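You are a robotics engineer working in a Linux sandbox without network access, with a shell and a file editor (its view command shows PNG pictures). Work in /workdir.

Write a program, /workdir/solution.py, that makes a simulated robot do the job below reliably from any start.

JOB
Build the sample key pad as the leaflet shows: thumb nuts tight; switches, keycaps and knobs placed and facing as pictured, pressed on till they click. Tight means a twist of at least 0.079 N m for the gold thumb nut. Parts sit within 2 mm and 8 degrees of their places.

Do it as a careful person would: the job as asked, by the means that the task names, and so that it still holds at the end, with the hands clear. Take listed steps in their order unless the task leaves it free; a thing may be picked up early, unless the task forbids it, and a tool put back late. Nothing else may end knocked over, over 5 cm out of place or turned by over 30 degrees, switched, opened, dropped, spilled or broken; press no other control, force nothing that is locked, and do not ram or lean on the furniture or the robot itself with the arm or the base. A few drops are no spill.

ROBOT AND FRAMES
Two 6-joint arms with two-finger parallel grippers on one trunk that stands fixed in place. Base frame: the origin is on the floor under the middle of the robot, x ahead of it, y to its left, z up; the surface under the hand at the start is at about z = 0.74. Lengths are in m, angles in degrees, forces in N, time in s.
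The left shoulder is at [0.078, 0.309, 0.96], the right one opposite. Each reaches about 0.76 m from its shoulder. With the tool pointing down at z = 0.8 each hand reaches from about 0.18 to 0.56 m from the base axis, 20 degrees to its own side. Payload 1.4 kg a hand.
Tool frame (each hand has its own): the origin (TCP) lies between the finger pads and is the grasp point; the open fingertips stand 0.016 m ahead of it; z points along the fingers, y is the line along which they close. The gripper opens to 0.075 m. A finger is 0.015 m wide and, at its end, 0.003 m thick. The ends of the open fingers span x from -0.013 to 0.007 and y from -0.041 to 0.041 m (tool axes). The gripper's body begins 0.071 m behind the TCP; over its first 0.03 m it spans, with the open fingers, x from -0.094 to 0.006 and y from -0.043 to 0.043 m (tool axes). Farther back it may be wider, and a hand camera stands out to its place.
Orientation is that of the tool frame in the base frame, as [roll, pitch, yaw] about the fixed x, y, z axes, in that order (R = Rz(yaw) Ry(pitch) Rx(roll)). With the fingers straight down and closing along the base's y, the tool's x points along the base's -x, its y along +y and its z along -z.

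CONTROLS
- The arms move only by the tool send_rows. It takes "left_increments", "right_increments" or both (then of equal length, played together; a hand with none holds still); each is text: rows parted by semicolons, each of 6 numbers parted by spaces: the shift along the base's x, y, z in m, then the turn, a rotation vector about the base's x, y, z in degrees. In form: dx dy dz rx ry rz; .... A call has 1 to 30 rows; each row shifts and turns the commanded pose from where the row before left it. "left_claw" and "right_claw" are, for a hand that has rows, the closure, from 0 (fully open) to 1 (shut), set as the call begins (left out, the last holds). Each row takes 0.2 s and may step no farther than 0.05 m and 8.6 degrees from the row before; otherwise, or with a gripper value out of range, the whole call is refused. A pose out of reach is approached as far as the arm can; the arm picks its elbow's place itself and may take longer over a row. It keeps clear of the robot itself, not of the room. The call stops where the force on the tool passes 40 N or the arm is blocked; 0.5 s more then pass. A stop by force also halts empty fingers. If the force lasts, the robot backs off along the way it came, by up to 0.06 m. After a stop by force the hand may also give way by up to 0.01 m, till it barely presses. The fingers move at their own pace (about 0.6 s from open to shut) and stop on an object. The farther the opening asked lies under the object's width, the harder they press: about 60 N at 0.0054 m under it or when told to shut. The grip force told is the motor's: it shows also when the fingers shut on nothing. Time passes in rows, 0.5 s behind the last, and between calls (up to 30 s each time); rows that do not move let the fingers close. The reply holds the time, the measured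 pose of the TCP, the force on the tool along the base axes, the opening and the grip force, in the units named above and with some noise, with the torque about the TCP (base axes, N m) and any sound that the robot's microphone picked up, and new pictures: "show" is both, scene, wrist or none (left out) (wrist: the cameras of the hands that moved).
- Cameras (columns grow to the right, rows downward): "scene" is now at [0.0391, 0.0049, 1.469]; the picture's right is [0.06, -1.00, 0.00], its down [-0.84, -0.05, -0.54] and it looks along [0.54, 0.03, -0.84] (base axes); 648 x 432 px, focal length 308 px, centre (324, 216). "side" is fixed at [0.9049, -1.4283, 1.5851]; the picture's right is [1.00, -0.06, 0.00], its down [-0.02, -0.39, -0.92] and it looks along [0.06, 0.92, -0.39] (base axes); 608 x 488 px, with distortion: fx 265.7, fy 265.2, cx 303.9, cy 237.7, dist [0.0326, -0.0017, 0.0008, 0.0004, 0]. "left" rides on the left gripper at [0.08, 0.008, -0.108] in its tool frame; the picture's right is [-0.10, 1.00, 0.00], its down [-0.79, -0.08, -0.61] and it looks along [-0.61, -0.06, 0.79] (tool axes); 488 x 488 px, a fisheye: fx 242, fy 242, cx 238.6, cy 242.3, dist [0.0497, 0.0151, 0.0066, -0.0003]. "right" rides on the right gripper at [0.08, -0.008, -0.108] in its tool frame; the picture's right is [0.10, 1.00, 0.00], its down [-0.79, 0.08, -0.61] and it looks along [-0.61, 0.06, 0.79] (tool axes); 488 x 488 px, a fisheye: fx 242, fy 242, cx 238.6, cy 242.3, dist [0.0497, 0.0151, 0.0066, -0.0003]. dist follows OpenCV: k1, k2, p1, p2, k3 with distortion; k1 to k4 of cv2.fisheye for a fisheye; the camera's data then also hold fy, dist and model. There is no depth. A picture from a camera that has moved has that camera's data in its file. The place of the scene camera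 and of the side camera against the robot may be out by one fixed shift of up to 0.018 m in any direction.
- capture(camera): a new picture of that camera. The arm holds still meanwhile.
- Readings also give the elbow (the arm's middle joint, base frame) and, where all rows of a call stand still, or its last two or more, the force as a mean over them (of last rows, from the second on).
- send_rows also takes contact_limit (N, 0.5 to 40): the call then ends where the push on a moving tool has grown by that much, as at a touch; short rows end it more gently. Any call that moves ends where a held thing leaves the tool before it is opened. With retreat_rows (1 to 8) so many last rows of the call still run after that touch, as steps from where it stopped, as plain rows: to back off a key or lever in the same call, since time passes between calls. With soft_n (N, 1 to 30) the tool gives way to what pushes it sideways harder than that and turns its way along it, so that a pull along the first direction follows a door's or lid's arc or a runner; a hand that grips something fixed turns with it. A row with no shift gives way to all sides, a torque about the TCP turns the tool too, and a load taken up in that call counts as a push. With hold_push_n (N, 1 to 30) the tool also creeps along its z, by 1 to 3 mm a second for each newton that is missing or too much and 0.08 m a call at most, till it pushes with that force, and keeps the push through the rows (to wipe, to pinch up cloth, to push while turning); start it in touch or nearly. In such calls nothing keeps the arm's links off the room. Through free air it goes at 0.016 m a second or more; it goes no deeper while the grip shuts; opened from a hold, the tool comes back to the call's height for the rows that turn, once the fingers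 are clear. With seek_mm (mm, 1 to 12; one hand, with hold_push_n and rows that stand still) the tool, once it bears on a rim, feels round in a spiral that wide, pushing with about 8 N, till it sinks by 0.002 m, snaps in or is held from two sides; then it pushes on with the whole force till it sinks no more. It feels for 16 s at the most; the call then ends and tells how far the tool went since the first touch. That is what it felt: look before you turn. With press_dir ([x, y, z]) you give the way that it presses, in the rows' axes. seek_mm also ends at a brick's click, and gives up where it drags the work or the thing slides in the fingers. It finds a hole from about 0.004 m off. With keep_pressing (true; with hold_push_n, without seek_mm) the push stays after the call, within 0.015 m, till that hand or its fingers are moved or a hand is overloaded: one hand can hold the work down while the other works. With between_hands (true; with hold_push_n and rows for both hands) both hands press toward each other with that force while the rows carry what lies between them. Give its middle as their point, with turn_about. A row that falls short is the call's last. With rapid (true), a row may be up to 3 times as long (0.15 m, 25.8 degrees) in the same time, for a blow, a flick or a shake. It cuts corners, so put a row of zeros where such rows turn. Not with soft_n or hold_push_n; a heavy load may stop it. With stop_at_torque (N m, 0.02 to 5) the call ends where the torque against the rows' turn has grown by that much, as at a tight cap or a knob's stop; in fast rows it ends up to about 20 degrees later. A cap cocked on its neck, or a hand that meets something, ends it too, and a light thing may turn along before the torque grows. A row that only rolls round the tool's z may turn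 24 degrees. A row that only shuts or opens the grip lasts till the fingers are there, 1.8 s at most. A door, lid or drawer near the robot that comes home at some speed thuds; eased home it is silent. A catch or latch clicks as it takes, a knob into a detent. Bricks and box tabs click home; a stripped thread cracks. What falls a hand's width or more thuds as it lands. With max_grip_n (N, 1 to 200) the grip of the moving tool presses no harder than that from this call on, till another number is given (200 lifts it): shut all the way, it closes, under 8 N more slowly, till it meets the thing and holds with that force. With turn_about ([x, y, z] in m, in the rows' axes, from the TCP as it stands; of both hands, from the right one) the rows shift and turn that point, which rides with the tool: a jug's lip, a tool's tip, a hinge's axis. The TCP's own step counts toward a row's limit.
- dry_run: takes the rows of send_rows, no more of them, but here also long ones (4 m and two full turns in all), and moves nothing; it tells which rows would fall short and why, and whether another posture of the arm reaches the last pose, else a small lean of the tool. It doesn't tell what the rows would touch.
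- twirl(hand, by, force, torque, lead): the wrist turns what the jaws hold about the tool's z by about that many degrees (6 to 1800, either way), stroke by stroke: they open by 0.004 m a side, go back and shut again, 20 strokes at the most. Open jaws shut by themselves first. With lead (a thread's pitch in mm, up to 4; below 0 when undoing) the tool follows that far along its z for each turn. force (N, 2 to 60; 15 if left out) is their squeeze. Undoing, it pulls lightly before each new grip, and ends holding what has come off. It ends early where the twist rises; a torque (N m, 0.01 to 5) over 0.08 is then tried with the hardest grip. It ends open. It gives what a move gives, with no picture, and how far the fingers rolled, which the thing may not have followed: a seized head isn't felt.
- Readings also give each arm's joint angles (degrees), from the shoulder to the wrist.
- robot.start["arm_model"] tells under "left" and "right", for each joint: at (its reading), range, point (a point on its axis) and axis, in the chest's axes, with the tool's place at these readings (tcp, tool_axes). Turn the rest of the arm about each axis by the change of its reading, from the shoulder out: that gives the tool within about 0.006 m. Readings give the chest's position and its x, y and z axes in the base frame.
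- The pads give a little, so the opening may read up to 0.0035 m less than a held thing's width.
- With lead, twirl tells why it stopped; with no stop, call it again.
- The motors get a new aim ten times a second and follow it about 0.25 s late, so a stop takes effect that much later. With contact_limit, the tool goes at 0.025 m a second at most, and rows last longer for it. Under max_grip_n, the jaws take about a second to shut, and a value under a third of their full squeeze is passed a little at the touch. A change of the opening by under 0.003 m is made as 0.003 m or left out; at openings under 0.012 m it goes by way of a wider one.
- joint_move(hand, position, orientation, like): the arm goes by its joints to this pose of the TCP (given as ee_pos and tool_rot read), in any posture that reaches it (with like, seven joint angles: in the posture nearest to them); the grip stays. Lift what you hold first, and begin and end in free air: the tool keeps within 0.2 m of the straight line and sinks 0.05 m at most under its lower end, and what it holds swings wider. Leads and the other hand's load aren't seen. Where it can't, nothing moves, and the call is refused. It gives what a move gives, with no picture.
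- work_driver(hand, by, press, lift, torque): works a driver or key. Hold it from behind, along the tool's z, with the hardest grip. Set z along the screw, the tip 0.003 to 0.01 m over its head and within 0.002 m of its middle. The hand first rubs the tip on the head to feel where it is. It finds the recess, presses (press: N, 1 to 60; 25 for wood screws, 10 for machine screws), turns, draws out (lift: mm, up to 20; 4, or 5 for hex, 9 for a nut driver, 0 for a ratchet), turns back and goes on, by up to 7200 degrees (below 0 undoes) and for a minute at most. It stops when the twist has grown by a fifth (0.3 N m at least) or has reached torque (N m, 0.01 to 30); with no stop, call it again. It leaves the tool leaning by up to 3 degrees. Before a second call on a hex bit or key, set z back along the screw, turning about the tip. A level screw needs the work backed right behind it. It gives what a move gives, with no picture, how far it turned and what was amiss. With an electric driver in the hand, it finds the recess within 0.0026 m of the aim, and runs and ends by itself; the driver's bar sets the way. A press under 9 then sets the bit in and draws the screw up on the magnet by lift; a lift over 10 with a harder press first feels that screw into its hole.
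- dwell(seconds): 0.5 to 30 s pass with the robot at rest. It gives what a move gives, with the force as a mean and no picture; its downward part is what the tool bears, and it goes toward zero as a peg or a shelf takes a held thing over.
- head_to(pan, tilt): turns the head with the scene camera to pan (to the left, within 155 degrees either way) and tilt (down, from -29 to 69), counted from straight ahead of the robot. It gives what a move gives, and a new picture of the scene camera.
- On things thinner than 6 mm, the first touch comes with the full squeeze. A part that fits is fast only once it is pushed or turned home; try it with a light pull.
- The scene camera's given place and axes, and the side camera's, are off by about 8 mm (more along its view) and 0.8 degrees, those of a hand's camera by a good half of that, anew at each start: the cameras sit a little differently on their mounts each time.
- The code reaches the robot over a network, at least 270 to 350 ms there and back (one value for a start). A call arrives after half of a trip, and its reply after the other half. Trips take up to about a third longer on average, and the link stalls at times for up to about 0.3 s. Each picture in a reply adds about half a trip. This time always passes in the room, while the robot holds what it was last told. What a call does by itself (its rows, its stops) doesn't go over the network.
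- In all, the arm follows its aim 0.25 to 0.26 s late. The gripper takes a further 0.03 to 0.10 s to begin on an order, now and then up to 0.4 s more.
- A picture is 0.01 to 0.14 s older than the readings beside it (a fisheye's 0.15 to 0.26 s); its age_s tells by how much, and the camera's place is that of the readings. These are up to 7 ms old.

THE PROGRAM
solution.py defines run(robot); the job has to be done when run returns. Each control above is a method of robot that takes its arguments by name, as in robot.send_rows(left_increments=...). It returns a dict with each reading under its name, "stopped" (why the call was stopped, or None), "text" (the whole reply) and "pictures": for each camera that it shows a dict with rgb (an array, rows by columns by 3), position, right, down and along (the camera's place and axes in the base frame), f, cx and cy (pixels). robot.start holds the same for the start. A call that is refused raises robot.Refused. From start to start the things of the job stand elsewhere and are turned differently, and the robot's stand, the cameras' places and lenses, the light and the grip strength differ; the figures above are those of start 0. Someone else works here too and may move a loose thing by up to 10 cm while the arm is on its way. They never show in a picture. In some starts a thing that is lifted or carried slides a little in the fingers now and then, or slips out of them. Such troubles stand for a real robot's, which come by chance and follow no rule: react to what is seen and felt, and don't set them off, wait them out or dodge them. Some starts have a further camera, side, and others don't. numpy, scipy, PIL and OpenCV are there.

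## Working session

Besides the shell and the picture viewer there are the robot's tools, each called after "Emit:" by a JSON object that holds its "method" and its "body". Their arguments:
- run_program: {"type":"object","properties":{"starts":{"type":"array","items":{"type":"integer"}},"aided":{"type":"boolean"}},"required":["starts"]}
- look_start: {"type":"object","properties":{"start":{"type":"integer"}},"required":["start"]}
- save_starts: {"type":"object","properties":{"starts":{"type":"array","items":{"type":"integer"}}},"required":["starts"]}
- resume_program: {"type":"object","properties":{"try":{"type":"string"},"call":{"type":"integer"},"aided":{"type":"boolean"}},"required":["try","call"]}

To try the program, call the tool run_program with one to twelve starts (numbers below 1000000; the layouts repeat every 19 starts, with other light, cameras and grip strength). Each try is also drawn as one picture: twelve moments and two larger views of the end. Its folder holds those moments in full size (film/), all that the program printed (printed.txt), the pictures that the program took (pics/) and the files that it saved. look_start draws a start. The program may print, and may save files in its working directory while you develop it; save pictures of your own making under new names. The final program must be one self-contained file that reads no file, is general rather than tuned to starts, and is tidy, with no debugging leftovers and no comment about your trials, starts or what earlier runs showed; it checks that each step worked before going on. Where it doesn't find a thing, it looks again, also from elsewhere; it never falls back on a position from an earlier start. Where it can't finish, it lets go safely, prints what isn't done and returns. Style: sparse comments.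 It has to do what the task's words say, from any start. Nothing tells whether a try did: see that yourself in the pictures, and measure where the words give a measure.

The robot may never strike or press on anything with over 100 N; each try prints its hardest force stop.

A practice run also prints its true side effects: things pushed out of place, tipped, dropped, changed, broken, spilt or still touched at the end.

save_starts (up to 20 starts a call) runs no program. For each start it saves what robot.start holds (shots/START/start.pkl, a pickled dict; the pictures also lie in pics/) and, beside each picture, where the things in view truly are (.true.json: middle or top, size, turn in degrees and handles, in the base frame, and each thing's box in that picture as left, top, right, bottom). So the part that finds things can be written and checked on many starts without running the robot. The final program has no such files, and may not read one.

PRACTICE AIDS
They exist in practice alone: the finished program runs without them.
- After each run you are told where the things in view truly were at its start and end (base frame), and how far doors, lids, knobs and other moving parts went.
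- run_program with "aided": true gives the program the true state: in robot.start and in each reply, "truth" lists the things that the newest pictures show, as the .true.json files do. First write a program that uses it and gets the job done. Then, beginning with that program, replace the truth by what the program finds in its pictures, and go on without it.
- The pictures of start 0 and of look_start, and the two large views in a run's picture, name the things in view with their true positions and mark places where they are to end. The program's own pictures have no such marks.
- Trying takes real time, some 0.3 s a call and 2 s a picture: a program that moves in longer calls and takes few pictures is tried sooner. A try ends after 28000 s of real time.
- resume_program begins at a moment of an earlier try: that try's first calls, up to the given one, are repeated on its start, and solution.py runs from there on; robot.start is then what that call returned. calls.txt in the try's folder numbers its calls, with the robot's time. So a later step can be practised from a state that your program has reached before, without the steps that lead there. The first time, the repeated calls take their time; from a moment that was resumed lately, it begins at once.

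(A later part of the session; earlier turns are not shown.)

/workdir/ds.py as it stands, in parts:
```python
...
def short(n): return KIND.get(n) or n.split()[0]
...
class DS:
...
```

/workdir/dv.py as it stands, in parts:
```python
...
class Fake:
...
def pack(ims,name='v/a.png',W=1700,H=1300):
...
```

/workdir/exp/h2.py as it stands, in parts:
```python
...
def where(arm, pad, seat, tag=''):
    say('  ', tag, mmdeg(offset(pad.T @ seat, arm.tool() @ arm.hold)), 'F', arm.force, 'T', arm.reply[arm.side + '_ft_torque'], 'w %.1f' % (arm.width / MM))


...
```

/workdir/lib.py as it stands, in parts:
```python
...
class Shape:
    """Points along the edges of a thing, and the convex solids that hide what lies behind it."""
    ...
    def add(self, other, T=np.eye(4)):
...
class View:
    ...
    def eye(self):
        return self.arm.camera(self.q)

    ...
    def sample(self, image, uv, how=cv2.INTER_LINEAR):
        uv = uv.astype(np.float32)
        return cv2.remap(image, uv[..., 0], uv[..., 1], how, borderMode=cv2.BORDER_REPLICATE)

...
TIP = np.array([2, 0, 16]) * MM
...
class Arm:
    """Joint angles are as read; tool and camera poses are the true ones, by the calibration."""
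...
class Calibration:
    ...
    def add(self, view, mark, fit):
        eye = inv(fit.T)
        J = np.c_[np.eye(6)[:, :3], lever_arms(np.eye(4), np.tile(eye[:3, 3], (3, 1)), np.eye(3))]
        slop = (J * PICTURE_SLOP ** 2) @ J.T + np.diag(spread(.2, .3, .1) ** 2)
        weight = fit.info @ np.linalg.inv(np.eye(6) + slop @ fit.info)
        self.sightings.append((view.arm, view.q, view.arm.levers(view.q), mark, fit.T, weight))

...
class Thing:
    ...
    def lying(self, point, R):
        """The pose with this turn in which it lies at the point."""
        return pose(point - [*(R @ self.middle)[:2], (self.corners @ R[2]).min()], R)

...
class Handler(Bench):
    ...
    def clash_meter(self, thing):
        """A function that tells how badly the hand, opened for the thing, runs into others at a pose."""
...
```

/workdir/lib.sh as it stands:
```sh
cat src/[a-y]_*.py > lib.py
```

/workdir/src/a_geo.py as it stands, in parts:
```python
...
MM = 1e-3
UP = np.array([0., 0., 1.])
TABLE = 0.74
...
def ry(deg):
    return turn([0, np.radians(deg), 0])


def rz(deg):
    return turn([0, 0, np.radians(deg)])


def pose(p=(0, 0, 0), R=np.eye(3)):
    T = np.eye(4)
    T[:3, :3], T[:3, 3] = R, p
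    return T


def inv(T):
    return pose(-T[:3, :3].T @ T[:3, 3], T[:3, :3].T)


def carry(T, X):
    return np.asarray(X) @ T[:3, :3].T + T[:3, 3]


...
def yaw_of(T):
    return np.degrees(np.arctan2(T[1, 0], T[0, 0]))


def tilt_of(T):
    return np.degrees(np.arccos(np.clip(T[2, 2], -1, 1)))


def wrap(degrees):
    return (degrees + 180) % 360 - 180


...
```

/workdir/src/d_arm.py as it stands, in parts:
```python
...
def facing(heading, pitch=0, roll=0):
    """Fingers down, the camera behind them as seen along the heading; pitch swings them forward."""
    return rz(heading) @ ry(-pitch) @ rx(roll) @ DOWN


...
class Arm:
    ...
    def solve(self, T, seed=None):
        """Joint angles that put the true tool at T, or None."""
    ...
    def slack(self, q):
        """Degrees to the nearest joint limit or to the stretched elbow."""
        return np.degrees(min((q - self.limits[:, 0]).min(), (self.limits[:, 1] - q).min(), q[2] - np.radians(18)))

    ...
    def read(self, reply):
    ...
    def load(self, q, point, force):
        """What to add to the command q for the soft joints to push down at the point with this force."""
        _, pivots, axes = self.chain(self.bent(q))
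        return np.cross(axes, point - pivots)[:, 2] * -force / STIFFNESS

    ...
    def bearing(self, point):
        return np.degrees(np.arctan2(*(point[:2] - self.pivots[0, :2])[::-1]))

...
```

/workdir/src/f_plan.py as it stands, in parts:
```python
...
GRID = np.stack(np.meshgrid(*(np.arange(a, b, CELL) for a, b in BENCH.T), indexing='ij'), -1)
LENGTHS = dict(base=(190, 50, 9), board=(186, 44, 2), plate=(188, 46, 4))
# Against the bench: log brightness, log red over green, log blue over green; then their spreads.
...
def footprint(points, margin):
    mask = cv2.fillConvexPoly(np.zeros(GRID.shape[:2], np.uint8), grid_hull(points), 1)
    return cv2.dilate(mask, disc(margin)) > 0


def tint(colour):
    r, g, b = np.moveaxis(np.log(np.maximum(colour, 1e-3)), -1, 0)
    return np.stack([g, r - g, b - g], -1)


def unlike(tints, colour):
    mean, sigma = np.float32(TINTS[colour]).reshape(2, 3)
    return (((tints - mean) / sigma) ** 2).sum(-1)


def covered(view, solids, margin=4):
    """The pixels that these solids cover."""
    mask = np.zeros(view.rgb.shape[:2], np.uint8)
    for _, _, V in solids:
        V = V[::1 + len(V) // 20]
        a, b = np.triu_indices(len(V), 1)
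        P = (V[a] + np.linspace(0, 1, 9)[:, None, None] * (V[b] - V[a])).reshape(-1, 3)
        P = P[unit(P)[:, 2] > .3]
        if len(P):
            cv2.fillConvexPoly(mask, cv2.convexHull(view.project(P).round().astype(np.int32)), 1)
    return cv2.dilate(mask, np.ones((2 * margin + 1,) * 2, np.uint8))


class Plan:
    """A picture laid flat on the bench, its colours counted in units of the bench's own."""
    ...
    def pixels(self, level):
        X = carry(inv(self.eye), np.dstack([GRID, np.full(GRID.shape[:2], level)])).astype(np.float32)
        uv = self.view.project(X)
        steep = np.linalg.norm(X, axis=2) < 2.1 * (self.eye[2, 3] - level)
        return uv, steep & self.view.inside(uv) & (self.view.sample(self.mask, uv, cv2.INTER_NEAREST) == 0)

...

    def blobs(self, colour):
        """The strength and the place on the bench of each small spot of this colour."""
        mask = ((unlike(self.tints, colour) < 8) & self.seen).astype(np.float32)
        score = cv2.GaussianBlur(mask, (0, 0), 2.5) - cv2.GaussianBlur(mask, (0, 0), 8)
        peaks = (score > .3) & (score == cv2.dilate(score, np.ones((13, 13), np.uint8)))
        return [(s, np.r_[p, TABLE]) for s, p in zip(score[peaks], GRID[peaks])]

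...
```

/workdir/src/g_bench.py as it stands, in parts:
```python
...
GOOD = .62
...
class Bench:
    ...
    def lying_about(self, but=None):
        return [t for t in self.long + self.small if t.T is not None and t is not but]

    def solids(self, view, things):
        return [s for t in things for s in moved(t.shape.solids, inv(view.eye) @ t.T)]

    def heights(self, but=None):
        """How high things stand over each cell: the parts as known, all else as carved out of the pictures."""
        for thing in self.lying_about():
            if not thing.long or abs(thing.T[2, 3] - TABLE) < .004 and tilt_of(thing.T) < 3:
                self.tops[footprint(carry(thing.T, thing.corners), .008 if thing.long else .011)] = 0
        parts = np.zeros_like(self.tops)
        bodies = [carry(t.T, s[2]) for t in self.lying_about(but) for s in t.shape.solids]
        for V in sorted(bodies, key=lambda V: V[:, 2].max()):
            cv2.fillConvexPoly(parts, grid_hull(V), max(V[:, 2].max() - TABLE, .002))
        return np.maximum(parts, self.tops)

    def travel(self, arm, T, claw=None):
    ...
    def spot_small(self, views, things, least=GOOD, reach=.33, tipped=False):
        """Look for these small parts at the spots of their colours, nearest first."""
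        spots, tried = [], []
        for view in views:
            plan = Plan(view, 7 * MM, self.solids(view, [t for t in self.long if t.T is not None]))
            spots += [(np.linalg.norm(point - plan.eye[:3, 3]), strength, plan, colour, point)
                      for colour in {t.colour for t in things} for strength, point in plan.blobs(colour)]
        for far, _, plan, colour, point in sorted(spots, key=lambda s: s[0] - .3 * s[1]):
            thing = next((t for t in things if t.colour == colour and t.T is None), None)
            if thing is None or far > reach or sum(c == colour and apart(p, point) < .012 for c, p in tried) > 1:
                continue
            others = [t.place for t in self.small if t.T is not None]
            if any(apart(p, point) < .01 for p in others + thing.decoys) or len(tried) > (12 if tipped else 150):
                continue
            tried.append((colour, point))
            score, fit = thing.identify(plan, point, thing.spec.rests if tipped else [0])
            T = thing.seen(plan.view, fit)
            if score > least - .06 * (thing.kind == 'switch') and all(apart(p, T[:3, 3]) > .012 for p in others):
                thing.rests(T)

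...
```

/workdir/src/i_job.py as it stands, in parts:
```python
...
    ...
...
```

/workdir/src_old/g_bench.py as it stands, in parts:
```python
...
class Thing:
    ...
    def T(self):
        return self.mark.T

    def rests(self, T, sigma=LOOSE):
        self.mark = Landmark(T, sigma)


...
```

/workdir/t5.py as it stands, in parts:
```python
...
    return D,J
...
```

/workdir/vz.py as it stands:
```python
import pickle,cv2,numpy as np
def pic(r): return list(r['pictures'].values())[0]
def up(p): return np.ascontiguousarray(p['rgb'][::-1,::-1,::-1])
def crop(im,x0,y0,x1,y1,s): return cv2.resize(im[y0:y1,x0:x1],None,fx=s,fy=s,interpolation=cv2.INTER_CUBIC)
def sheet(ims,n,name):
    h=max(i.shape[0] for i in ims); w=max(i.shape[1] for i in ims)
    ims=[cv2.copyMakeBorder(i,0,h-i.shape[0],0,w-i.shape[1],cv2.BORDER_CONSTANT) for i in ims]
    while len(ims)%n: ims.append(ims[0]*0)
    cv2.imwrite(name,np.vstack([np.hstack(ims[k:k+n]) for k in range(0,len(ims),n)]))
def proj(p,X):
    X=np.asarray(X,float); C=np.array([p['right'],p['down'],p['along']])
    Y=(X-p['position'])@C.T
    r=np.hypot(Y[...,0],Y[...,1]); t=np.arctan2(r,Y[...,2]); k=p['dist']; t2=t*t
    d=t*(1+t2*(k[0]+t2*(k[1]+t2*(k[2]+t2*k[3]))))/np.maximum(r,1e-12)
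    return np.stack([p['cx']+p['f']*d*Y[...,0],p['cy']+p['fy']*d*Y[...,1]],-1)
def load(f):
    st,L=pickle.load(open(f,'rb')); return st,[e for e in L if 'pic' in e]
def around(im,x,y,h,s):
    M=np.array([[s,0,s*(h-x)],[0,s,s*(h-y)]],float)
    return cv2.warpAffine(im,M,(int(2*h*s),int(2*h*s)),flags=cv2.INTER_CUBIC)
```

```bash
    """Where a hole may still be, as a cloud of guesses of its shift and turn, thinned out by each miss."""

    def __init__(self, play, lever):
        self.scale = np.array([1, 1, np.radians(lever)]) / play
        self.guesses = np.random.default_rng(0).standard_t(5, (500, 3)) * [.9, .8, .5 if lever > 20 else 0]
        self.guesses[0], self.weights = 0, np.ones(500)

    def near(self, offsets):
        return np.exp(-.5 * (((self.guesses - offsets[..., None, :]) * self.scale) ** 2).sum(-1))

    def likeliest(self):
        return self.guesses[np.argmax(self.near(self.guesses) @ self.weights)]

    def not_at(self, where):
        self.weights *= 1 - .85 * self.near(where)


class Job(Handler):
    def __init__(self, robot):
        super().__init__(robot)
        self.steps = [('base', None, 0), ('board', None, 0), ('plate', None, 0)] + \
            [('nut', 'gold', x) for x in STUDS] + [('switch', c, x) for c, x in zip(SWITCHES, KEYS)] + \
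            [('cap', c, x) for c, x in zip(CAPS, KEYS)] + [('knob', 'silver', x) for x in SHAFTS]

    def build(self):
        if not self.ready:
            self.get_bearings(self.arms[0])
        while self.steps:
            for attempt in range(6):
                try:
                    self.recover()
                    self.step(*self.steps[0])
                    break
                except Stuck:
                    if attempt == 5:
                        raise
            self.steps.pop(0)

    def step(self, kind, colour, x):
        if kind == 'base':
            return self.place_base()
        if len(self.ready) < 2:
            self.get_bearings(self.arms[1])
        seat = pose([x * MM, 0, MATES[kind].home * MM])
        spare = [t for t in self.long + self.small if (t.kind, t.colour) == (kind, colour) and t.seat is None]
        thing = min(spare, key=lambda t: 9 if t.T is None else apart(t.place, carry(self.base.T, seat[:3, 3])))
        arm, seat = self.fetch(thing, self.goal_finder(thing, seat))
        if thing.long:
            self.thread(arm, seat)
        elif kind == 'nut':
            self.screw_on(arm, seat)
        else:
            self.press_on(arm, seat)
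        self.check(arm, thing, seat)

    def site(self):
        """The best place for the base within reach of both hands, and the things that lie in its way."""
        self.heights()
        room, things, best = room_map(self.tops > 0), self.lying_about(self.base), []
        for x, y, yaw in product(np.arange(.315, .385, .01), np.arange(-.06, .1, .01), range(-25, 26, 5)):
            T = pose([x, y, TABLE], rz(yaw - 90))
            outline = carry(T, self.base.outline)
            blockers = [t for t in things if apart(t.place, (x, y)) < .25
                        and (np.abs(carry(inv(T) @ t.T, t.outline)[:, :2]) < [.109, .041]).all(1).any()]
            cost = 700 * np.hypot(1.5 * (x - .32), y) + .8 * abs(yaw) + sum(100 if t.long else 30 for t in blockers)
            if outline[:, 0].min() > .282:
                best.append((cost + 2e4 * max(0, .012 - room[cells(outline)].min()), T, blockers))
        return min(best, key=lambda b: b[0])[1:]

    def place_base(self):
        if self.base.T is None:
            self.search(self.base)
        for _ in range(12):
            site, blockers = self.site()
            self.reserved = footprint(carry(site, self.base.corners), .02)
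            if not blockers:
                break
            self.fetch(min(blockers, key=lambda t: not t.long))
        else:
            raise Stuck('cannot clear a place for the base')

        def goal_for(arm, G):
            return next((T for T in (site, site @ pose(R=rz(180)))
                         if all(arm.reaches(lifted(T @ G, dz)) is not None for dz in (0, .03))), None)
        self.put(*self.fetch(self.base, goal_for))
        if apart(self.base.place, site[:3, 3]) > .015:
            raise Stuck('the base is not where it was put')

    def goal_finder(self, thing, seat):
        """A function that gives the seat, turned if the part allows, to which an arm can bring it with a grip."""
        period = 180 if thing.colour == 'orange' else 360 if thing.long or thing.kind == 'cap' else thing.spec.period
        seats, known = [seat @ pose(R=rz(a)) for a in range(0, 360, period)], {}

        def suits(arm, S):
            P = self.base.T @ S
            if thing.kind == 'nut':
                bearing = arm.bearing(P[:3, 3])
                if abs(wrap(yaw_of(P) + 180 - bearing - SWING)) > 7.6:
                    return False
                poses = [pose(P[:3, 3], facing(bearing + a)) for a in np.linspace(-SWING, SWING, 9)]
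            elif thing.long or abs(S[0, 1]) < .1:
                poses = [P]
            else:
                return False
            key = arm, tuple(P.round(2).ravel())
            if key not in known:
                known[key] = all(arm.reaches(T, 4) is not None for T in poses + [lifted(P, .03)])
            return known[key]

        def goal_for(arm, G):
            if G[2, 2] > -(.8 if thing.long else .99):
                return None
            return next((S for S in seats if suits(arm, S @ G)), None)
        return goal_for

    def see_pad(self, view, blockers, prior=None):
        """A fit of the base with all that is on it, or None."""
        T, sigma = (upright(self.base.T), spread(3, .5, 1.5, 1.5)) if prior is None else (prior, spread(1, .4, .7, .1))
        fit = view.locate(self.base.shape, inv(view.eye) @ T, sigma, view.hand + blockers)
        return fit if fit.quality > .42 else None

    def sight(self, arm, seat, touching=False):
        """Where the seat is, from a picture that also shows the part in the hand."""
        kind = arm.held.kind
        for _ in range(4):
            view = arm.snap()
            blockers = self.see_held(view)
            fit = self.see_pad(view, blockers)
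            if fit:
                last, self.base.T = self.base.T, view.eye @ fit.T
                if close(last, self.base.T, 4, 2):
                    break
        else:
            self.search(self.base, self.base.place)
            raise Stuck('the base has been moved')
        if touching:
            above = (inv(self.base.T) @ arm.tool() @ arm.hold)[2, 3] - MATES[kind].rim * MM
            ray = carry(self.base.T, seat[:3, 3]) - view.eye[:3, 3]
            fit = self.see_pad(view, blockers, pose(ray / ray[2] * above) @ self.base.T) or fit
        layer = dict(nut=self.base, knob=self.board).get(kind, self.plate)
        T = fit.T
        if self.plate.seat is not None:
            at = np.eye(4) if layer is self.base else layer.seat
            others = [s for t in self.long + self.small if t is not layer and t.seat is not None
                      for s in moved(t.shape.solids, T @ t.seat)]
            fit = view.refine(SHAPES[layer.kind], T @ at, T @ at, spread(.5, .02, .3, .02), view.hand + blockers + others)
            T = fit.T @ inv(at) if fit.quality > .4 else T
        return view.eye @ T @ seat

    def peck(self, arm, target, shift, rim, depth=11):
        """Come down on the target, shifted (mm, mm, degrees). Returns how far off it the part stops, and what is heard."""
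        P = target @ pose([shift[0] * MM, shift[1] * MM, rim * MM], rz(shift[2])) @ inv(arm.hold)
        now = arm.tool()
        text = arm.go(lifted(now, max(0, P[2, 3] + .006 - now[2, 3])), lifted(P, .007), lifted(P, -depth * MM), step=.0035)
        if arm.dropped():
            raise Stuck('the %s slipped out' % arm.held.name)
        d = offset(target, arm.tool() @ arm.hold)
        return np.r_[d[:2] / MM, np.degrees(d[5])], d[2] / MM, text

    def thread(self, arm, seat):
        """Lower the board or the plate over both studs."""
        mate = MATES[arm.held.kind]
        rim, hole, bias = mate.rim - mate.home, Hole(mate.play, STUDS[1]), np.zeros(3)
        for attempt in range(15):
            if attempt % 5 == 0:
                sides = [self.base.T @ seat @ pose([0, y, .028]) @ inv(arm.hold) for y in (-.045, .045)]
                sides = [P for P in sides if arm.reaches(P, 3) is not None] or [lifted(arm.tool(), .015)]
                if attempt:
                    arm.go(lifted(arm.tool(), .015), step=.008)
                self.travel(arm, min(sides, key=lambda P: P[:3, 0] @ (P - self.base.T)[:3, 3]))
                target = self.sight(arm, seat)
                arm.go(target @ pose([0, 0, (rim + 12) * MM]) @ inv(arm.hold), step=.01)
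            aim = hole.likeliest()
            landed, height, _ = self.peck(arm, target, aim + bias, rim, 7)
            if height < rim - 3.5:
                arm.go(lifted(arm.tool(), -(height + 8) * MM), step=.004)
                self.see_held(arm.snap())
                if np.abs(carry(inv(target) @ arm.tool() @ arm.hold, np.outer(STUDS, [MM, 0, 0]))[:, 2]).max() < .005:
                    return self.let_go(arm)
            hole.not_at(landed)
            bias += .5 * (aim - landed).clip(-2, 2)
        raise Stuck('the %s does not go over the studs' % arm.held.name)

    def entries(self, arm, seat):
        """Feel for the seat with a small part. Yields what was heard each time that the part has sunk in."""
        mate = MATES[arm.held.kind]
        rim, hole, bias = mate.rim - mate.home, Hole(mate.play, 0), np.zeros(3)
        self.travel(arm, self.base.T @ seat @ pose([0, 0, (rim + 14) * MM]) @ inv(arm.hold))
        target = self.sight(arm, seat)
        across = (inv(seat)[:3, :3] @ [0, mate.aside, 0])[:2]
        for attempt in range(18):
            if attempt % 6 == 0:
                self.peck(arm, target, np.r_[across, 0], rim)
                target = self.sight(arm, seat, touching=True)
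            aim = hole.likeliest()
            landed, height, text = self.peck(arm, target, aim + bias, rim)
            if height < rim - 1.4 or 'snap' in text:
                yield text
            hole.not_at(landed * [1, 1, 0])
            bias[:2] += .5 * (aim - landed)[:2].clip(-2, 2)
        raise Stuck('the %s does not go in' % arm.held.name)

    def bear_down(self, arm, point):
        """Press harder and harder till it clicks. Returns whether it did."""
        return any('snap' in arm.press(point, force) for force in (8, 16, 22, 27, 30))

    def press_on(self, arm, seat):
        for text in self.entries(arm, seat):
            if 'snap' in text or self.bear_down(arm, (arm.tool() @ arm.hold)[:3, 3]):
                return self.let_go(arm)

    def screw_on(self, arm, seat):
        nut = arm.held
        for _ in self.entries(arm, seat):
            start = arm.tool()
            axis = (start @ arm.hold)[:3, 3]
            lead = wrap(yaw_of(start) + 180 - arm.bearing(axis))
            first, last = min(0, SWING - lead), -SWING - lead
            arm.spin(start, axis, 0, last, 3, 8)
            height = arm.tool()[2, 3]
            arm.go(lifted(arm.tool(), .007), step=.004)
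            if arm.tool()[2, 3] - height < .0035:
                break
            self.travel(arm, lifted(start, .015))
        arm.send([arm.solve(pose(axis, rz(last)) @ pose(-axis) @ start, arm.q)] * 2)
        arm.held = None
        for stroke in range(1, 2 * STROKES):
            arm.spin(start, axis, last, first, 0, 20, 2, claw=nut.opening + .002, rapid=True)
            turned = self.tighten(arm, start, axis, first) if stroke >= STROKES else first
            if turned is None:
                arm.held = nut
                return self.let_go(arm)
            arm.spin(start, axis, turned, last, 0, 16, 5, claw=0, max_grip_n=8, rapid=True)
            if arm.stopped or arm.width < .009:
                break
        arm.held = nut
        raise Stuck('the nut does not draw tight')

    def tighten(self, arm, start, axis, angle):
        """Turn the nut a little at a time with a hard grip. Returns None once it resists, else the angle reached."""
        arm.jaws(0)
        for _ in range(7):
            arm.spin(start, axis, angle, angle - 4, 0, 2)
            angle -= 4
            if abs(arm.command[5] - arm.q[5]) * STIFFNESS[5] > .23:
                return None
        return angle

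    def check(self, arm, thing, seat):
        """See that the thing sits on its seat, and from then on count it as part of the base."""
        for _ in range(3):
            view = arm.snap()
            pad = self.see_pad(view, moved(thing.shape.solids, inv(view.eye) @ self.base.T @ seat))
            T = pad.T @ seat if pad else inv(view.eye) @ self.base.T @ seat
            sigma = spread(2, 2) if thing.long else spread(1, 2, 3, 1)
            fit = view.locate(thing.shape, T, sigma, view.hand + moved(self.base.shape.solids, T @ inv(seat)))
            if fit.quality > (.5 if thing.long else .25) and close(T, fit.T, 4, 2.5 if thing.long else 9):
                thing.seat = seat
                self.base.shape = Shape().add(self.base.shape).add(thing.shape, seat)
                return
        thing.rests(view.eye @ fit.T)
        raise Stuck('the %s does not sit right' % thing.name)

    def finish(self):
        """Leave nothing in the hands, and the hands clear."""
        for tidy in (self.recover, lambda: [self.park(arm) for arm in self.arms]):
            try:
                tidy()
            except Stuck as trouble:
                print('While clearing up:', trouble)
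E
cat > src/z_run.py <<'E'


def run(robot):
    job = Job(robot)
    try:
        job.build()
    except (Stuck, robot.Refused) as trouble:
        print('Stopped:', trouble)
        print('Not done:', ', '.join((colour + ' ' if colour else '') + kind for kind, colour, _ in job.steps))
    job.finish()
E
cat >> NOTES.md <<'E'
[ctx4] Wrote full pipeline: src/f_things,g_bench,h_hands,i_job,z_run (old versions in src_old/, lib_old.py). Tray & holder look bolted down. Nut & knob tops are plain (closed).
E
sh lib.sh; cat > t5.py <<'E'
# offline: detection + map + planning on the survey dataset
from ds import *
import sys,time
def bench(k):
    D=DS(k); J=Job(Fake(D.R.start)); J.arms[:]=[D.R.arms['left'],D.R.arms['right']]
    for t,o in zip(J.long,D.B.long): t.rests(o.mark.T); t.T=o.mark.T
    J.recalibrate=lambda *a:None
    return D,J
if __name__=='__main__':
  ims=[]
  for k in map(int,sys.argv[2:]):
    D,J=bench(k); t0=time.time()
    L=[v for v in map(D.view,D.survey) if v.arm.side=='left'][:13]
    J.survey(L); t1=time.time(); n1=sum(t.T is not None for t in J.small)
    site,bl=J.site(); H=J.heights()
    Rv=[v for v in map(D.view,D.survey) if v.arm.side=='right']
    if k!=8: J.survey(Rv)
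    bad=[(t.name,None if t.T is None else t.place) for t in J.small if t.T is None or not any(apart(p[2][:3,3],t.place)<.015 and p[0] in t.name for p in D.parts)]
    print(k,len(L),len(Rv),'left found',n1,'%.0fs %.0fs'%(t1-t0,time.time()-t1),'bad',bad,'site',site[:2,3],round(yaw_of(site)),[t.name for t in bl],flush=True)
    im=cv2.applyColorMap((np.sqrt(H/.08).clip(0,1)*255).astype(np.uint8),cv2.COLORMAP_VIRIDIS); cv2.polylines(im,[grid_hull(carry(site,J.base.corners))],True,(0,0,255)); im=np.ascontiguousarray(im[::-1,::-1][:,30:480]); cv2.putText(im,str(k),(5,20),0,.7,(0,0,0),2); ims.append(cv2.resize(im,None,fx=.75,fy=.75,interpolation=cv2.INTER_AREA))
    pickle.dump(([t.T for t in J.long+J.small],J.tops),open('/tmp/st%d.pkl'%k,'wb'))
  pickle.dump(ims,open(sys.argv[1],'wb'))
E
(timeout 560 python3 t5.py o1 0 1 2 3 4 5 6 7 8 9 >o1.txt 2>&1 & timeout 560 python3 t5.py o2 10 11 12 13 14 15 16 17 18 >o2.txt 2>&1; wait); cat o1.txt o2.txt; python3 -c "
from dv import *
pack(pickle.load(open('o1','rb'))+pickle.load(open('o2','rb')))"
```

```text
Traceback (most recent call last):
  File "/workdir/t5.py", line 12, in <module>
    D,J=bench(k); t0=time.time()
        ~~~~~^^^
  File "/workdir/t5.py", line 5, in bench
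    D=DS(k); J=Job(Fake(D.R.start)); J.arms[:]=[D.R.arms['left'],D.R.arms['right']]
  File "/workdir/ds.py", line 20, in __init__
    s.W=upright(s.B.base.T)@inv(pose([*b['centre'][:2],TABLE],rz(b['yaw'])))
                ^^^^^^^^^^
AttributeError: 'Thing' object has no attribute 'T'
Traceback (most recent call last):
  File "/workdir/t5.py", line 12, in <module>
    D,J=bench(k); t0=time.time()
        ~~~~~^^^
  File "/workdir/t5.py", line 5, in bench
    D=DS(k); J=Job(Fake(D.R.start)); J.arms[:]=[D.R.arms['left'],D.R.arms['right']]
  File "/workdir/ds.py", line 20, in __init__
    s.W=upright(s.B.base.T)@inv(pose([*b['centre'][:2],TABLE],rz(b['yaw'])))
                ^^^^^^^^^^
AttributeError: 'Thing' object has no attribute 'T'Traceback (most recent call last):
  File "<string>", line 3, in <module>
    pack(pickle.load(open('o1','rb'))+pickle.load(open('o2','rb')))
    ~~~~^^^^^^^^^^^^^^^^^^^^^^^^^^^^^^^^^^^^^^^^^^^^^^^^^^^^^^^^^^^
  File "/workdir/dv.py", line 49, in pack
    im=im[:H,:W]
       ~~^^^^^^^
KeyError: (slice(None, 1300, None), slice(None, 1700, None))
```

```bash
cd /workdir && export OMP_NUM_THREADS=1 OPENBLAS_NUM_THREADS=1 && sed -i 's/upright(s.B.base.T)/upright(s.B.base.mark.T)/' ds.py && (timeout 560 python3 t5.py o1 0 1 2 3 4 5 6 7 8 9 >o1.txt 2>&1 & timeout 560 python3 t5.py o2 10 11 12 13 14 15 16 17 18 >o2.txt 2>&1; wait); cat o1.txt o2.txt; python3 -c "
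from dv import *
pack(pickle.load(open('o1','rb'))+pickle.load(open('o2','rb')))"
```

```text
0 13 10 left found 5 29s 11s bad [('white cap', None), ('red switch', None), ('yellow switch', None)] site [0.32 0.  ] -90 []
1 13 10 left found 9 21s 4s bad [] site [0.32 0.  ] -90 ['grey cap']
2 13 10 left found 9 7s 5s bad [] site [ 0.32 -0.06] -85 ['board', 'green cap']
3 13 10 left found 9 10s 4s bad [] site [ 0.34 -0.02] -85 []
4 13 10 left found 9 16s 4s bad [] site [0.32 0.  ] -85 []
5 13 10 left found 7 16s 5s bad [('red switch', None)] site [0.39 0.09] -65 []
6 13 10 left found 8 11s 4s bad [('gold nut', None)] site [0.32 0.  ] -90 []
7 13 10 left found 7 17s 4s bad [('yellow switch', None)] site [ 0.33 -0.01] -90 []
8 13 10 left found 9 13s 1s bad [('white cap', None), ('blue switch', None), ('yellow switch', None)] site [0.32 0.  ] -90 ['green cap', 'gold nut']
9 13 10 left found 8 19s 5s bad [] site [ 0.32 -0.02] -95 []
10 13 10 left found 9 13s 5s bad [] site [0.36 0.  ] -90 []
11 12 9 left found 8 15s 5s bad [] site [0.33 0.  ] -80 ['brown switch']
12 13 10 left found 5 17s 5s bad [] site [0.32 0.02] -90 []
13 13 10 left found 6 23s 5s bad [] site [0.32 0.  ] -90 []
14 13 9 left found 10 10s 3s bad [] site [0.32 0.  ] -90 ['green cap']
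15 13 10 left found 7 8s 4s bad [('blue switch', None)] site [0.34 0.  ] -95 ['board']
16 12 10 left found 9 21s 8s bad [('white cap', None), ('brown switch', array([0.71, 0.4 , 0.75]))] site [0.32 0.04] -90 []
17 13 10 left found 10 18s 4s bad [] site [0.37 0.05] -90 ['gold nut']
18 13 9 left found 5 27s 4s bad [] site [0.33 0.  ] -80 ['board']
```

View /workdir/v/a.png

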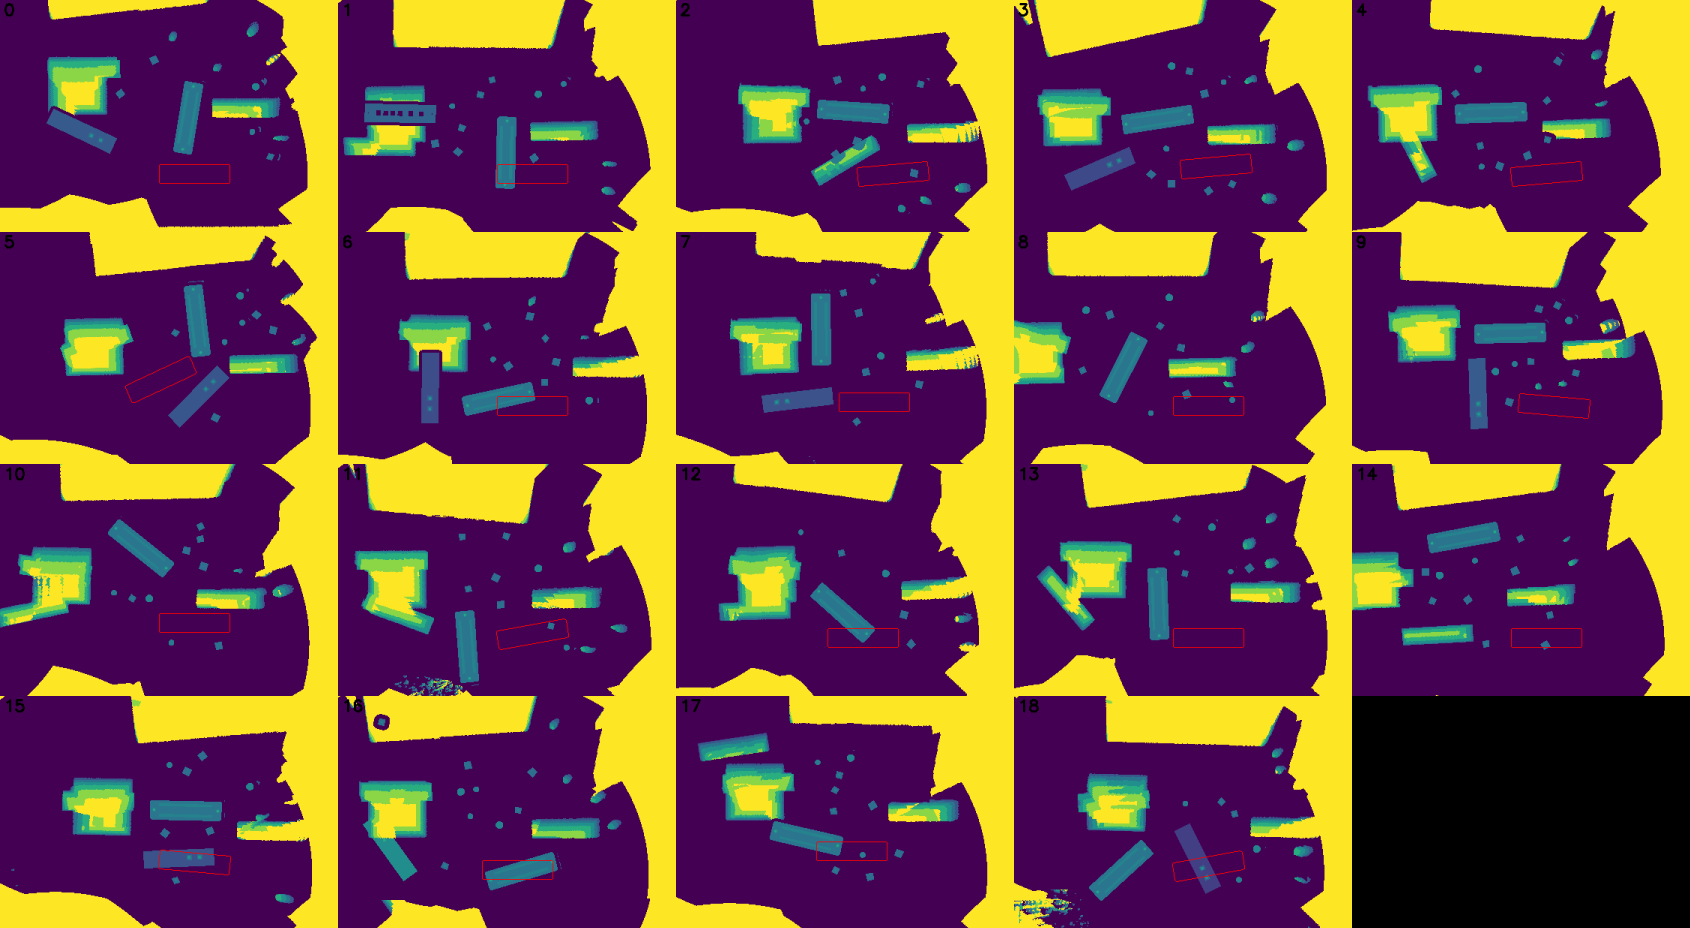

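```bash
cd /workdir && export OMP_NUM_THREADS=1 OPENBLAS_NUM_THREADS=1 && cat > ed.py <<'E'
def sub(f,a,b):
    f='/workdir/'+f; s=open(f).read(); assert s.count(a)==1,(f,a,s.count(a)); open(f,'w').write(s.replace(a,b))
def between(f,a,b,new):
    f='/workdir/'+f; s=open(f).read(); assert s.count(a)==1,(f,a,s.count(a)); i=s.index(a); j=s.index(b,i+1) if b else len(s); open(f,'w').write(s[:i]+new+s[j:])
E
python3 - <<'E'
from ed import *
between('src/f_plan.py','    def blobs(self',None,'''    def blobs(self, colour, anywhere):
        """The strength and the place of each small spot of this colour; unless anywhere, only near bare bench."""
        mask = ((unlike(self.tints, colour) < 8) & self.seen).astype(np.float32)
        score = cv2.GaussianBlur(mask, (0, 0), 2.5) - cv2.GaussianBlur(mask, (0, 0), 8)
        peaks = (score > .3) & (score == cv2.dilate(score, np.ones((13, 13), np.uint8)))
        if not anywhere:
            peaks &= cv2.blur((is_bare(self.tints) & self.seen).astype(np.float32), (35, 35)) > .1
        return [(s, np.r_[p, TABLE]) for s, p in zip(score[peaks], GRID[peaks])]

    def carve(self, tops, parts):
        """Lower the map of heights wherever the picture shows, through the air, the bench or what is low on it."""
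        t = tint(self.smooth / self.bench)
        bare, low = (cv2.erode(cv2.medianBlur(mask.astype(np.uint8), 5), np.ones((3, 3), np.uint8)) for mask in (
            is_bare(t), is_bare(t) | (unlike(t, 'white') < 16) | covered(self.view, parts, 2)))
        for height in (0, .006, .012, .018, .032, .055):
            uv, seen = self.pixels(TABLE + height)
            free = self.view.sample(bare, uv, cv2.INTER_NEAREST) > 0
            if height > .015:
                ahead = (GRID[..., 0] - self.eye[0, 3]) * height / (self.eye[2, 3] - TABLE - height)
                free |= (self.view.sample(low, uv, cv2.INTER_NEAREST) > 0) & (GRID[..., 0] + ahead < LEAFLET)
            tops[free & seen] = np.minimum(tops[free & seen], height)
''')
sub('src/f_plan.py','def covered(','''def is_bare(tints):
    return (np.abs(tints[..., 0]) < .6) & (np.hypot(tints[..., 1], tints[..., 2]) < .06)


def covered(''')
sub('src/f_plan.py','LENGTHS = ','LEAFLET = .65  # beyond this, what is white may be the upright leaflet\nLENGTHS = ')
f='src/g_bench.py'
sub(f,'plan.blobs(colour)]','plan.blobs(colour, least < GOOD)]')
sub(f,'''        for view in views:
            Plan(view).carve(self.tops)

''','''        self.map(views)

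    def map(self, views):
        for view in views:
            Plan(view).carve(self.tops, self.solids(view, self.lying_about()))

''')
sub(f,'''        for view in views:
            Plan(view).carve(self.tops)
            fit''','''        self.map(views)
        for view in views:
            fit''')
sub(f,'''        return np.maximum(parts, self.tops)
''','''        own = but is not None and but.T is not None and footprint(carry(but.T, but.corners), .004)
        return np.maximum(parts, np.where(own, np.float32(0), self.tops))
''')
sub('src/i_job.py',"np.arange(.315, .385, .01), np.arange(-.06, .1, .01), range(-25, 26, 5)","np.arange(.315, .37, .01), np.arange(-.05, .065, .01), range(-20, 21, 5)")
E
sh lib.sh; cat > t6.py <<'E'
from t5 import *
def desc(arm,P): 
    h=yaw_of(P@pose(R=rz(90)))-90; return '%s sw%d p%d'%(arm.side[0],wrap(h-arm.bearing(P[:3,3])),round(np.degrees(np.arccos(-P[2,2]))))
for k in map(int,sys.argv[1:]):
    D,J=bench(k); t0=time.time(); Ts,_=pickle.load(open('/tmp/st%d.pkl'%k,'rb'))
    used=[]
    for t in J.small:
        p=next(p for p in D.parts if p[0] in t.name and not any(p is u for u in used)); used.append(p)
        t.rests(p[2] if p[3]<3 else t.lying(p[2][:3,3],rz(yaw_of(p[2]))@ry(p[3]))); 
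    J.map([v for v in map(D.view,D.survey) if k!=8 or v.arm.side=='left'])
    J.ready=[J.arms[0]]; log=[]; slow=[0]
    def pick(arm,thing,G):
        P=thing.T@G; c=J.clash_meter(thing)(P); log.append('%s:%s%s'%(thing.name[:7] if thing.kind not in('nut','knob') else thing.kind,desc(arm,P),' C%d'%c if c>25 else ''))
        J.heights(); arm.held,arm.hold,thing.T=thing,inv(G),None; return True
    def put(arm,T):
        t=arm.held; arm.held=None; rest=min(t.spec.rests,key=lambda r:abs(r-tilt_of(T))); log[-1]+='>(%.2f,%.2f)'%tuple(T[:2,3])
        t.rests(t.lying(carry(T,t.middle)*[1,1,0]+TABLE*UP,rz(yaw_of(T@pose(R=rz(90)))-90)@ry(rest)))
    def mount(arm,seat): arm.held=None
    def check(arm,thing,seat): thing.seat=seat; J.base.shape=Shape().add(J.base.shape).add(thing.shape,seat)
    J.pick,J.put,J.thread,J.screw_on,J.press_on,J.check=pick,put,mount,mount,mount,check
    J.get_bearings=lambda arm:J.ready.append(arm)
    for s in J.steps:
        t1=time.time()
        try: J.step(*s)
        except Stuck as e: log.append('!!! %s'%e)
        slow.append(time.time()-t1)
    print(k,'moves',len(log),'%.0fs max %.0fs'%(sum(slow),max(slow)),'; '.join(l for l in log if 'C' in l or '!!!' in l or l[:4] in('base','boar','plat') or 'p45' in l),flush=True)
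E
(timeout 570 python3 t6.py 0 1 2 3 4 5 6 7 8 9 >o1.txt 2>&1 & timeout 570 python3 t6.py 10 11 12 13 14 15 16 17 18 >o2.txt 2>&1; wait); cat o1.txt o2.txt
```

```text
0 moves 20 15s max 6s base:l sw25 p15>(0.32,0.00); board:l sw-21 p2; plate:l sw-87 p7 C45; !!! no hand can get at the gold nut; !!! no hand can get at the gold nut; red swi:r sw6 p45>(0.36,-0.26); yellow :r sw9 p45>(0.42,-0.10); !!! no hand can get at the white cap; orange :l sw-48 p45>(0.45,0.15)
1 moves 17 15s max 6s base:l sw34 p0>(0.32,0.00); board:l sw66 p7; plate:l sw-97 p1 C104; !!! no hand can get at the gold nut; !!! no hand can get at the gold nut
2 moves 25 13s max 6s board:l sw-21 p14>(0.30,0.18); base:l sw-63 p0>(0.32,-0.05); board:l sw79 p0; plate:l sw-86 p1; !!! no hand can get at the gold nut
3 moves 22 5s max 1s base:l sw-58 p0>(0.35,-0.01); board:l sw-59 p0; plate:l sw-98 p1
4 moves 18 9s max 6s base:l sw-67 p0>(0.32,0.00); board:l sw16 p1; plate:l sw-97 p1; !!! no hand can get at the gold nut; orange :r sw33 p45>(0.50,-0.18)
5 moves 19 4s max 1s board:l sw3 p1>(0.26,0.15); base:l sw39 p30>(0.34,0.00); board:l sw-14 p0; plate:l sw114 p1; !!! no hand can get at the red switch
6 moves 17 14s max 5s base:l sw-40 p0>(0.32,0.00); board:l sw-84 p1; plate:l sw-84 p1 C35; !!! no hand can get at the gold nut; !!! no hand can get at the gold nut
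7 moves 21 5s max 1s base:l sw20 p15>(0.33,-0.02); board:l sw111 p15; plate:l sw-89 p15; !!! no hand can get at the gold nut; brown s:l sw32 p45>(0.46,0.02); blue sw:r sw-34 p45>(0.50,-0.18); !!! no hand can get at the yellow switch
8 moves 21 17s max 6s base:l sw-15 p0>(0.32,0.03); board:l sw-30 p28; plate:l sw54 p1; !!! no hand can get at the gold nut; !!! no hand can get at the gold nut; yellow :r sw53 p45>(0.45,-0.14); yellow :r sw-109 p30 C325>(0.45,-0.16)
9 moves 18 16s max 6s base:l sw-63 p0>(0.32,-0.02); board:l sw-63 p1; plate:l sw-89 p1 C25; !!! no hand can get at the gold nut; !!! no hand can get at the gold nut
10 moves 19 4s max 1s base:l sw-110 p0>(0.36,0.00); board:l sw-104 p3; plate:l sw69 p10 C25; red swi:r sw-1 p45>(0.52,-0.14)
11 moves 19 11s max 7s base:l sw31 p15>(0.33,0.00); board:l sw62 p6; plate:l sw80 p1 C32; !!! no hand can get at the gold nut
12 moves 20 12s max 5s base:l sw83 p0>(0.32,0.02); board:l sw-83 p5; plate:l sw-92 p15 C98; !!! no hand can get at the gold nut; !!! no hand can get at the gold nut; brown s:r sw-12 p45>(0.51,-0.15)
13 moves 20 17s max 7s base:l sw27 p0>(0.32,0.00); board:l sw29 p8; plate:l sw89 p1; !!! no hand can get at the gold nut; !!! no hand can get at the gold nut; red swi:l sw-13 p45>(0.45,0.15); knob:l sw-8 p45>(0.50,-0.15)
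14 moves 20 15s max 6s base:l sw108 p0>(0.32,0.00); board:l sw88 p1; plate:l sw-107 p1 C83; !!! no hand can get at the gold nut; !!! no hand can get at the gold nut
15 moves 21 5s max 1s board:l sw-42 p1>(0.28,0.16); base:l sw-57 p0>(0.34,-0.01); board:l sw29 p0; plate:l sw-84 p16 C114; grey ca:l sw-21 p45>(0.42,0.00)
16 moves 18 14s max 5s base:l sw-26 p0>(0.32,0.00); board:l sw20 p6; plate:l sw-97 p1 C33; !!! no hand can get at the gold nut; !!! no hand can get at the gold nut; !!! no hand can get at the white cap
17 moves 20 5s max 1s base:l sw97 p0>(0.37,0.05); board:l sw5 p30; plate:l sw-87 p21 C129; grey ca:r sw52 p45>(0.41,-0.15); knob:l sw-46 p45>(0.45,0.00)
18 moves 19 10s max 6s board:l sw-16 p1>(0.42,0.05); base:l sw-32 p0>(0.33,0.00); board:l sw-52 p0; plate:l sw-80 p10 C67; !!! no hand can get at the gold nut
```

```bash
cd /workdir && export OMP_NUM_THREADS=1 OPENBLAS_NUM_THREADS=1 && cat > t7.py <<'E'
from t5 import *
out=[]
for k in range(19):
    D=DS(k)
    for t in D.truth:
        if t['size'][0]<.025 and 'batt' not in t['name'] and t['centre'][1]>-.5:
            c=t['centre']; r=min(np.hypot(c[0]-.06,c[1]-s*.3) for s in (1,-1)); out.append((round(r,3),k,short(t['name']),c[:2]))
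print(sorted(out)[-10:])
A=Arm(Fake(D.R.start),'left'); print(A.pivots[:3],np.degrees(A.limits).T)
for p in (40,45,48,51,55):
  for m in (5,1):
    row=[]
    for sw in (0,20,40):
        best=0
        for r in np.arange(.55,.75,.003):
            R=facing(-40+sw,p); T=pose(np.r_[A.pivots[0,:2],TABLE+.006]+r*rz(-40)[:,0]-R@TIP,R); q=A.solve(T)
            if q is not None and A.slack(q)>m: best=r
        row.append(round(best,3))
    print(p,m,row,'cam',((carry(T,[[.08,0,-.108],[.085,0,-.11]]))[:,2]-TABLE)/MM)
E
python3 t7.py; python3 - <<'E'
import cv2,glob,numpy as np
fs=sorted(glob.glob('/workdir/runs/021_start0/film/*'))
print(fs[:20]); im=cv2.imread(fs[3]); print(im.shape)
E
```

```text
[(np.float64(0.621), 13, 'knob', [0.604, 0.001]), (np.float64(0.631), 0, 'red', [0.69, -0.264]), (np.float64(0.636), 10, 'red', [0.625, -0.008]), (np.float64(0.639), 0, 'yellow', [0.682, -0.153]), (np.float64(0.641), 7, 'yellow', [0.7, -0.274]), (np.float64(0.641), 15, 'grey', [0.629, -0.005]), (np.float64(0.643), 5, 'red', [0.699, -0.228]), (np.float64(0.649), 7, 'nut', [0.649, -0.028]), (np.float64(0.654), 0, 'white', [0.667, 0.056]), (np.float64(0.693), 16, 'white', [0.71, -0.059])]
[[0.06 0.3  0.92]
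 [0.08 0.29 0.96]
 [0.16 0.23 1.21]] [[-148.  -88.    2.  -88.    2. -118.]
 [ 173.  118.  175.   88.  178.  118.]]
40 5 [np.float64(0.661), np.float64(0.655), np.float64(0.631)] cam [50.85 49.17]
40 1 [np.float64(0.664), np.float64(0.655), np.float64(0.631)] cam [50.85 49.17]
45 5 [np.float64(0.682), np.float64(0.673), np.float64(0.646)] cam [38.53 36.41]
45 1 [np.float64(0.682), np.float64(0.673), np.float64(0.646)] cam [38.53 36.41]
48 5 [np.float64(0.694), np.float64(0.682), np.float64(0.655)] cam [31.01 28.63]
48 1 [np.float64(0.694), np.float64(0.685), np.float64(0.655)] cam [31.01 28.63]
51 5 [np.float64(0.703), np.float64(0.694), np.float64(0.661)] cam [23.42 20.79]
51 1 [np.float64(0.703), np.float64(0.694), np.float64(0.664)] cam [23.42 20.79]
55 5 [np.float64(0.715), np.float64(0.706), np.float64(0.673)] cam [13.23 10.28]
55 1 [np.float64(0.718), np.float64(0.706), np.float64(0.673)] cam [13.23 10.28]
['/workdir/runs/021_start0/film/00_364s.png', '/workdir/runs/021_start0/film/01_383s.png', '/workdir/runs/021_start0/film/02_406s.png', '/workdir/runs/021_start0/film/03_428s.png', '/workdir/runs/021_start0/film/04_452s.png', '/workdir/runs/021_start0/film/05_476s.png', '/workdir/runs/021_start0/film/06_476s.png', '/workdir/runs/021_start0/film/07_503s.png', '/workdir/runs/021_start0/film/08_531s.png', '/workdir/runs/021_start0/film/09_562s.png', '/workdir/runs/021_start0/film/10_592s.png', '/workdir/runs/021_start0/film/11_620s.png']
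(400, 640, 3)
```

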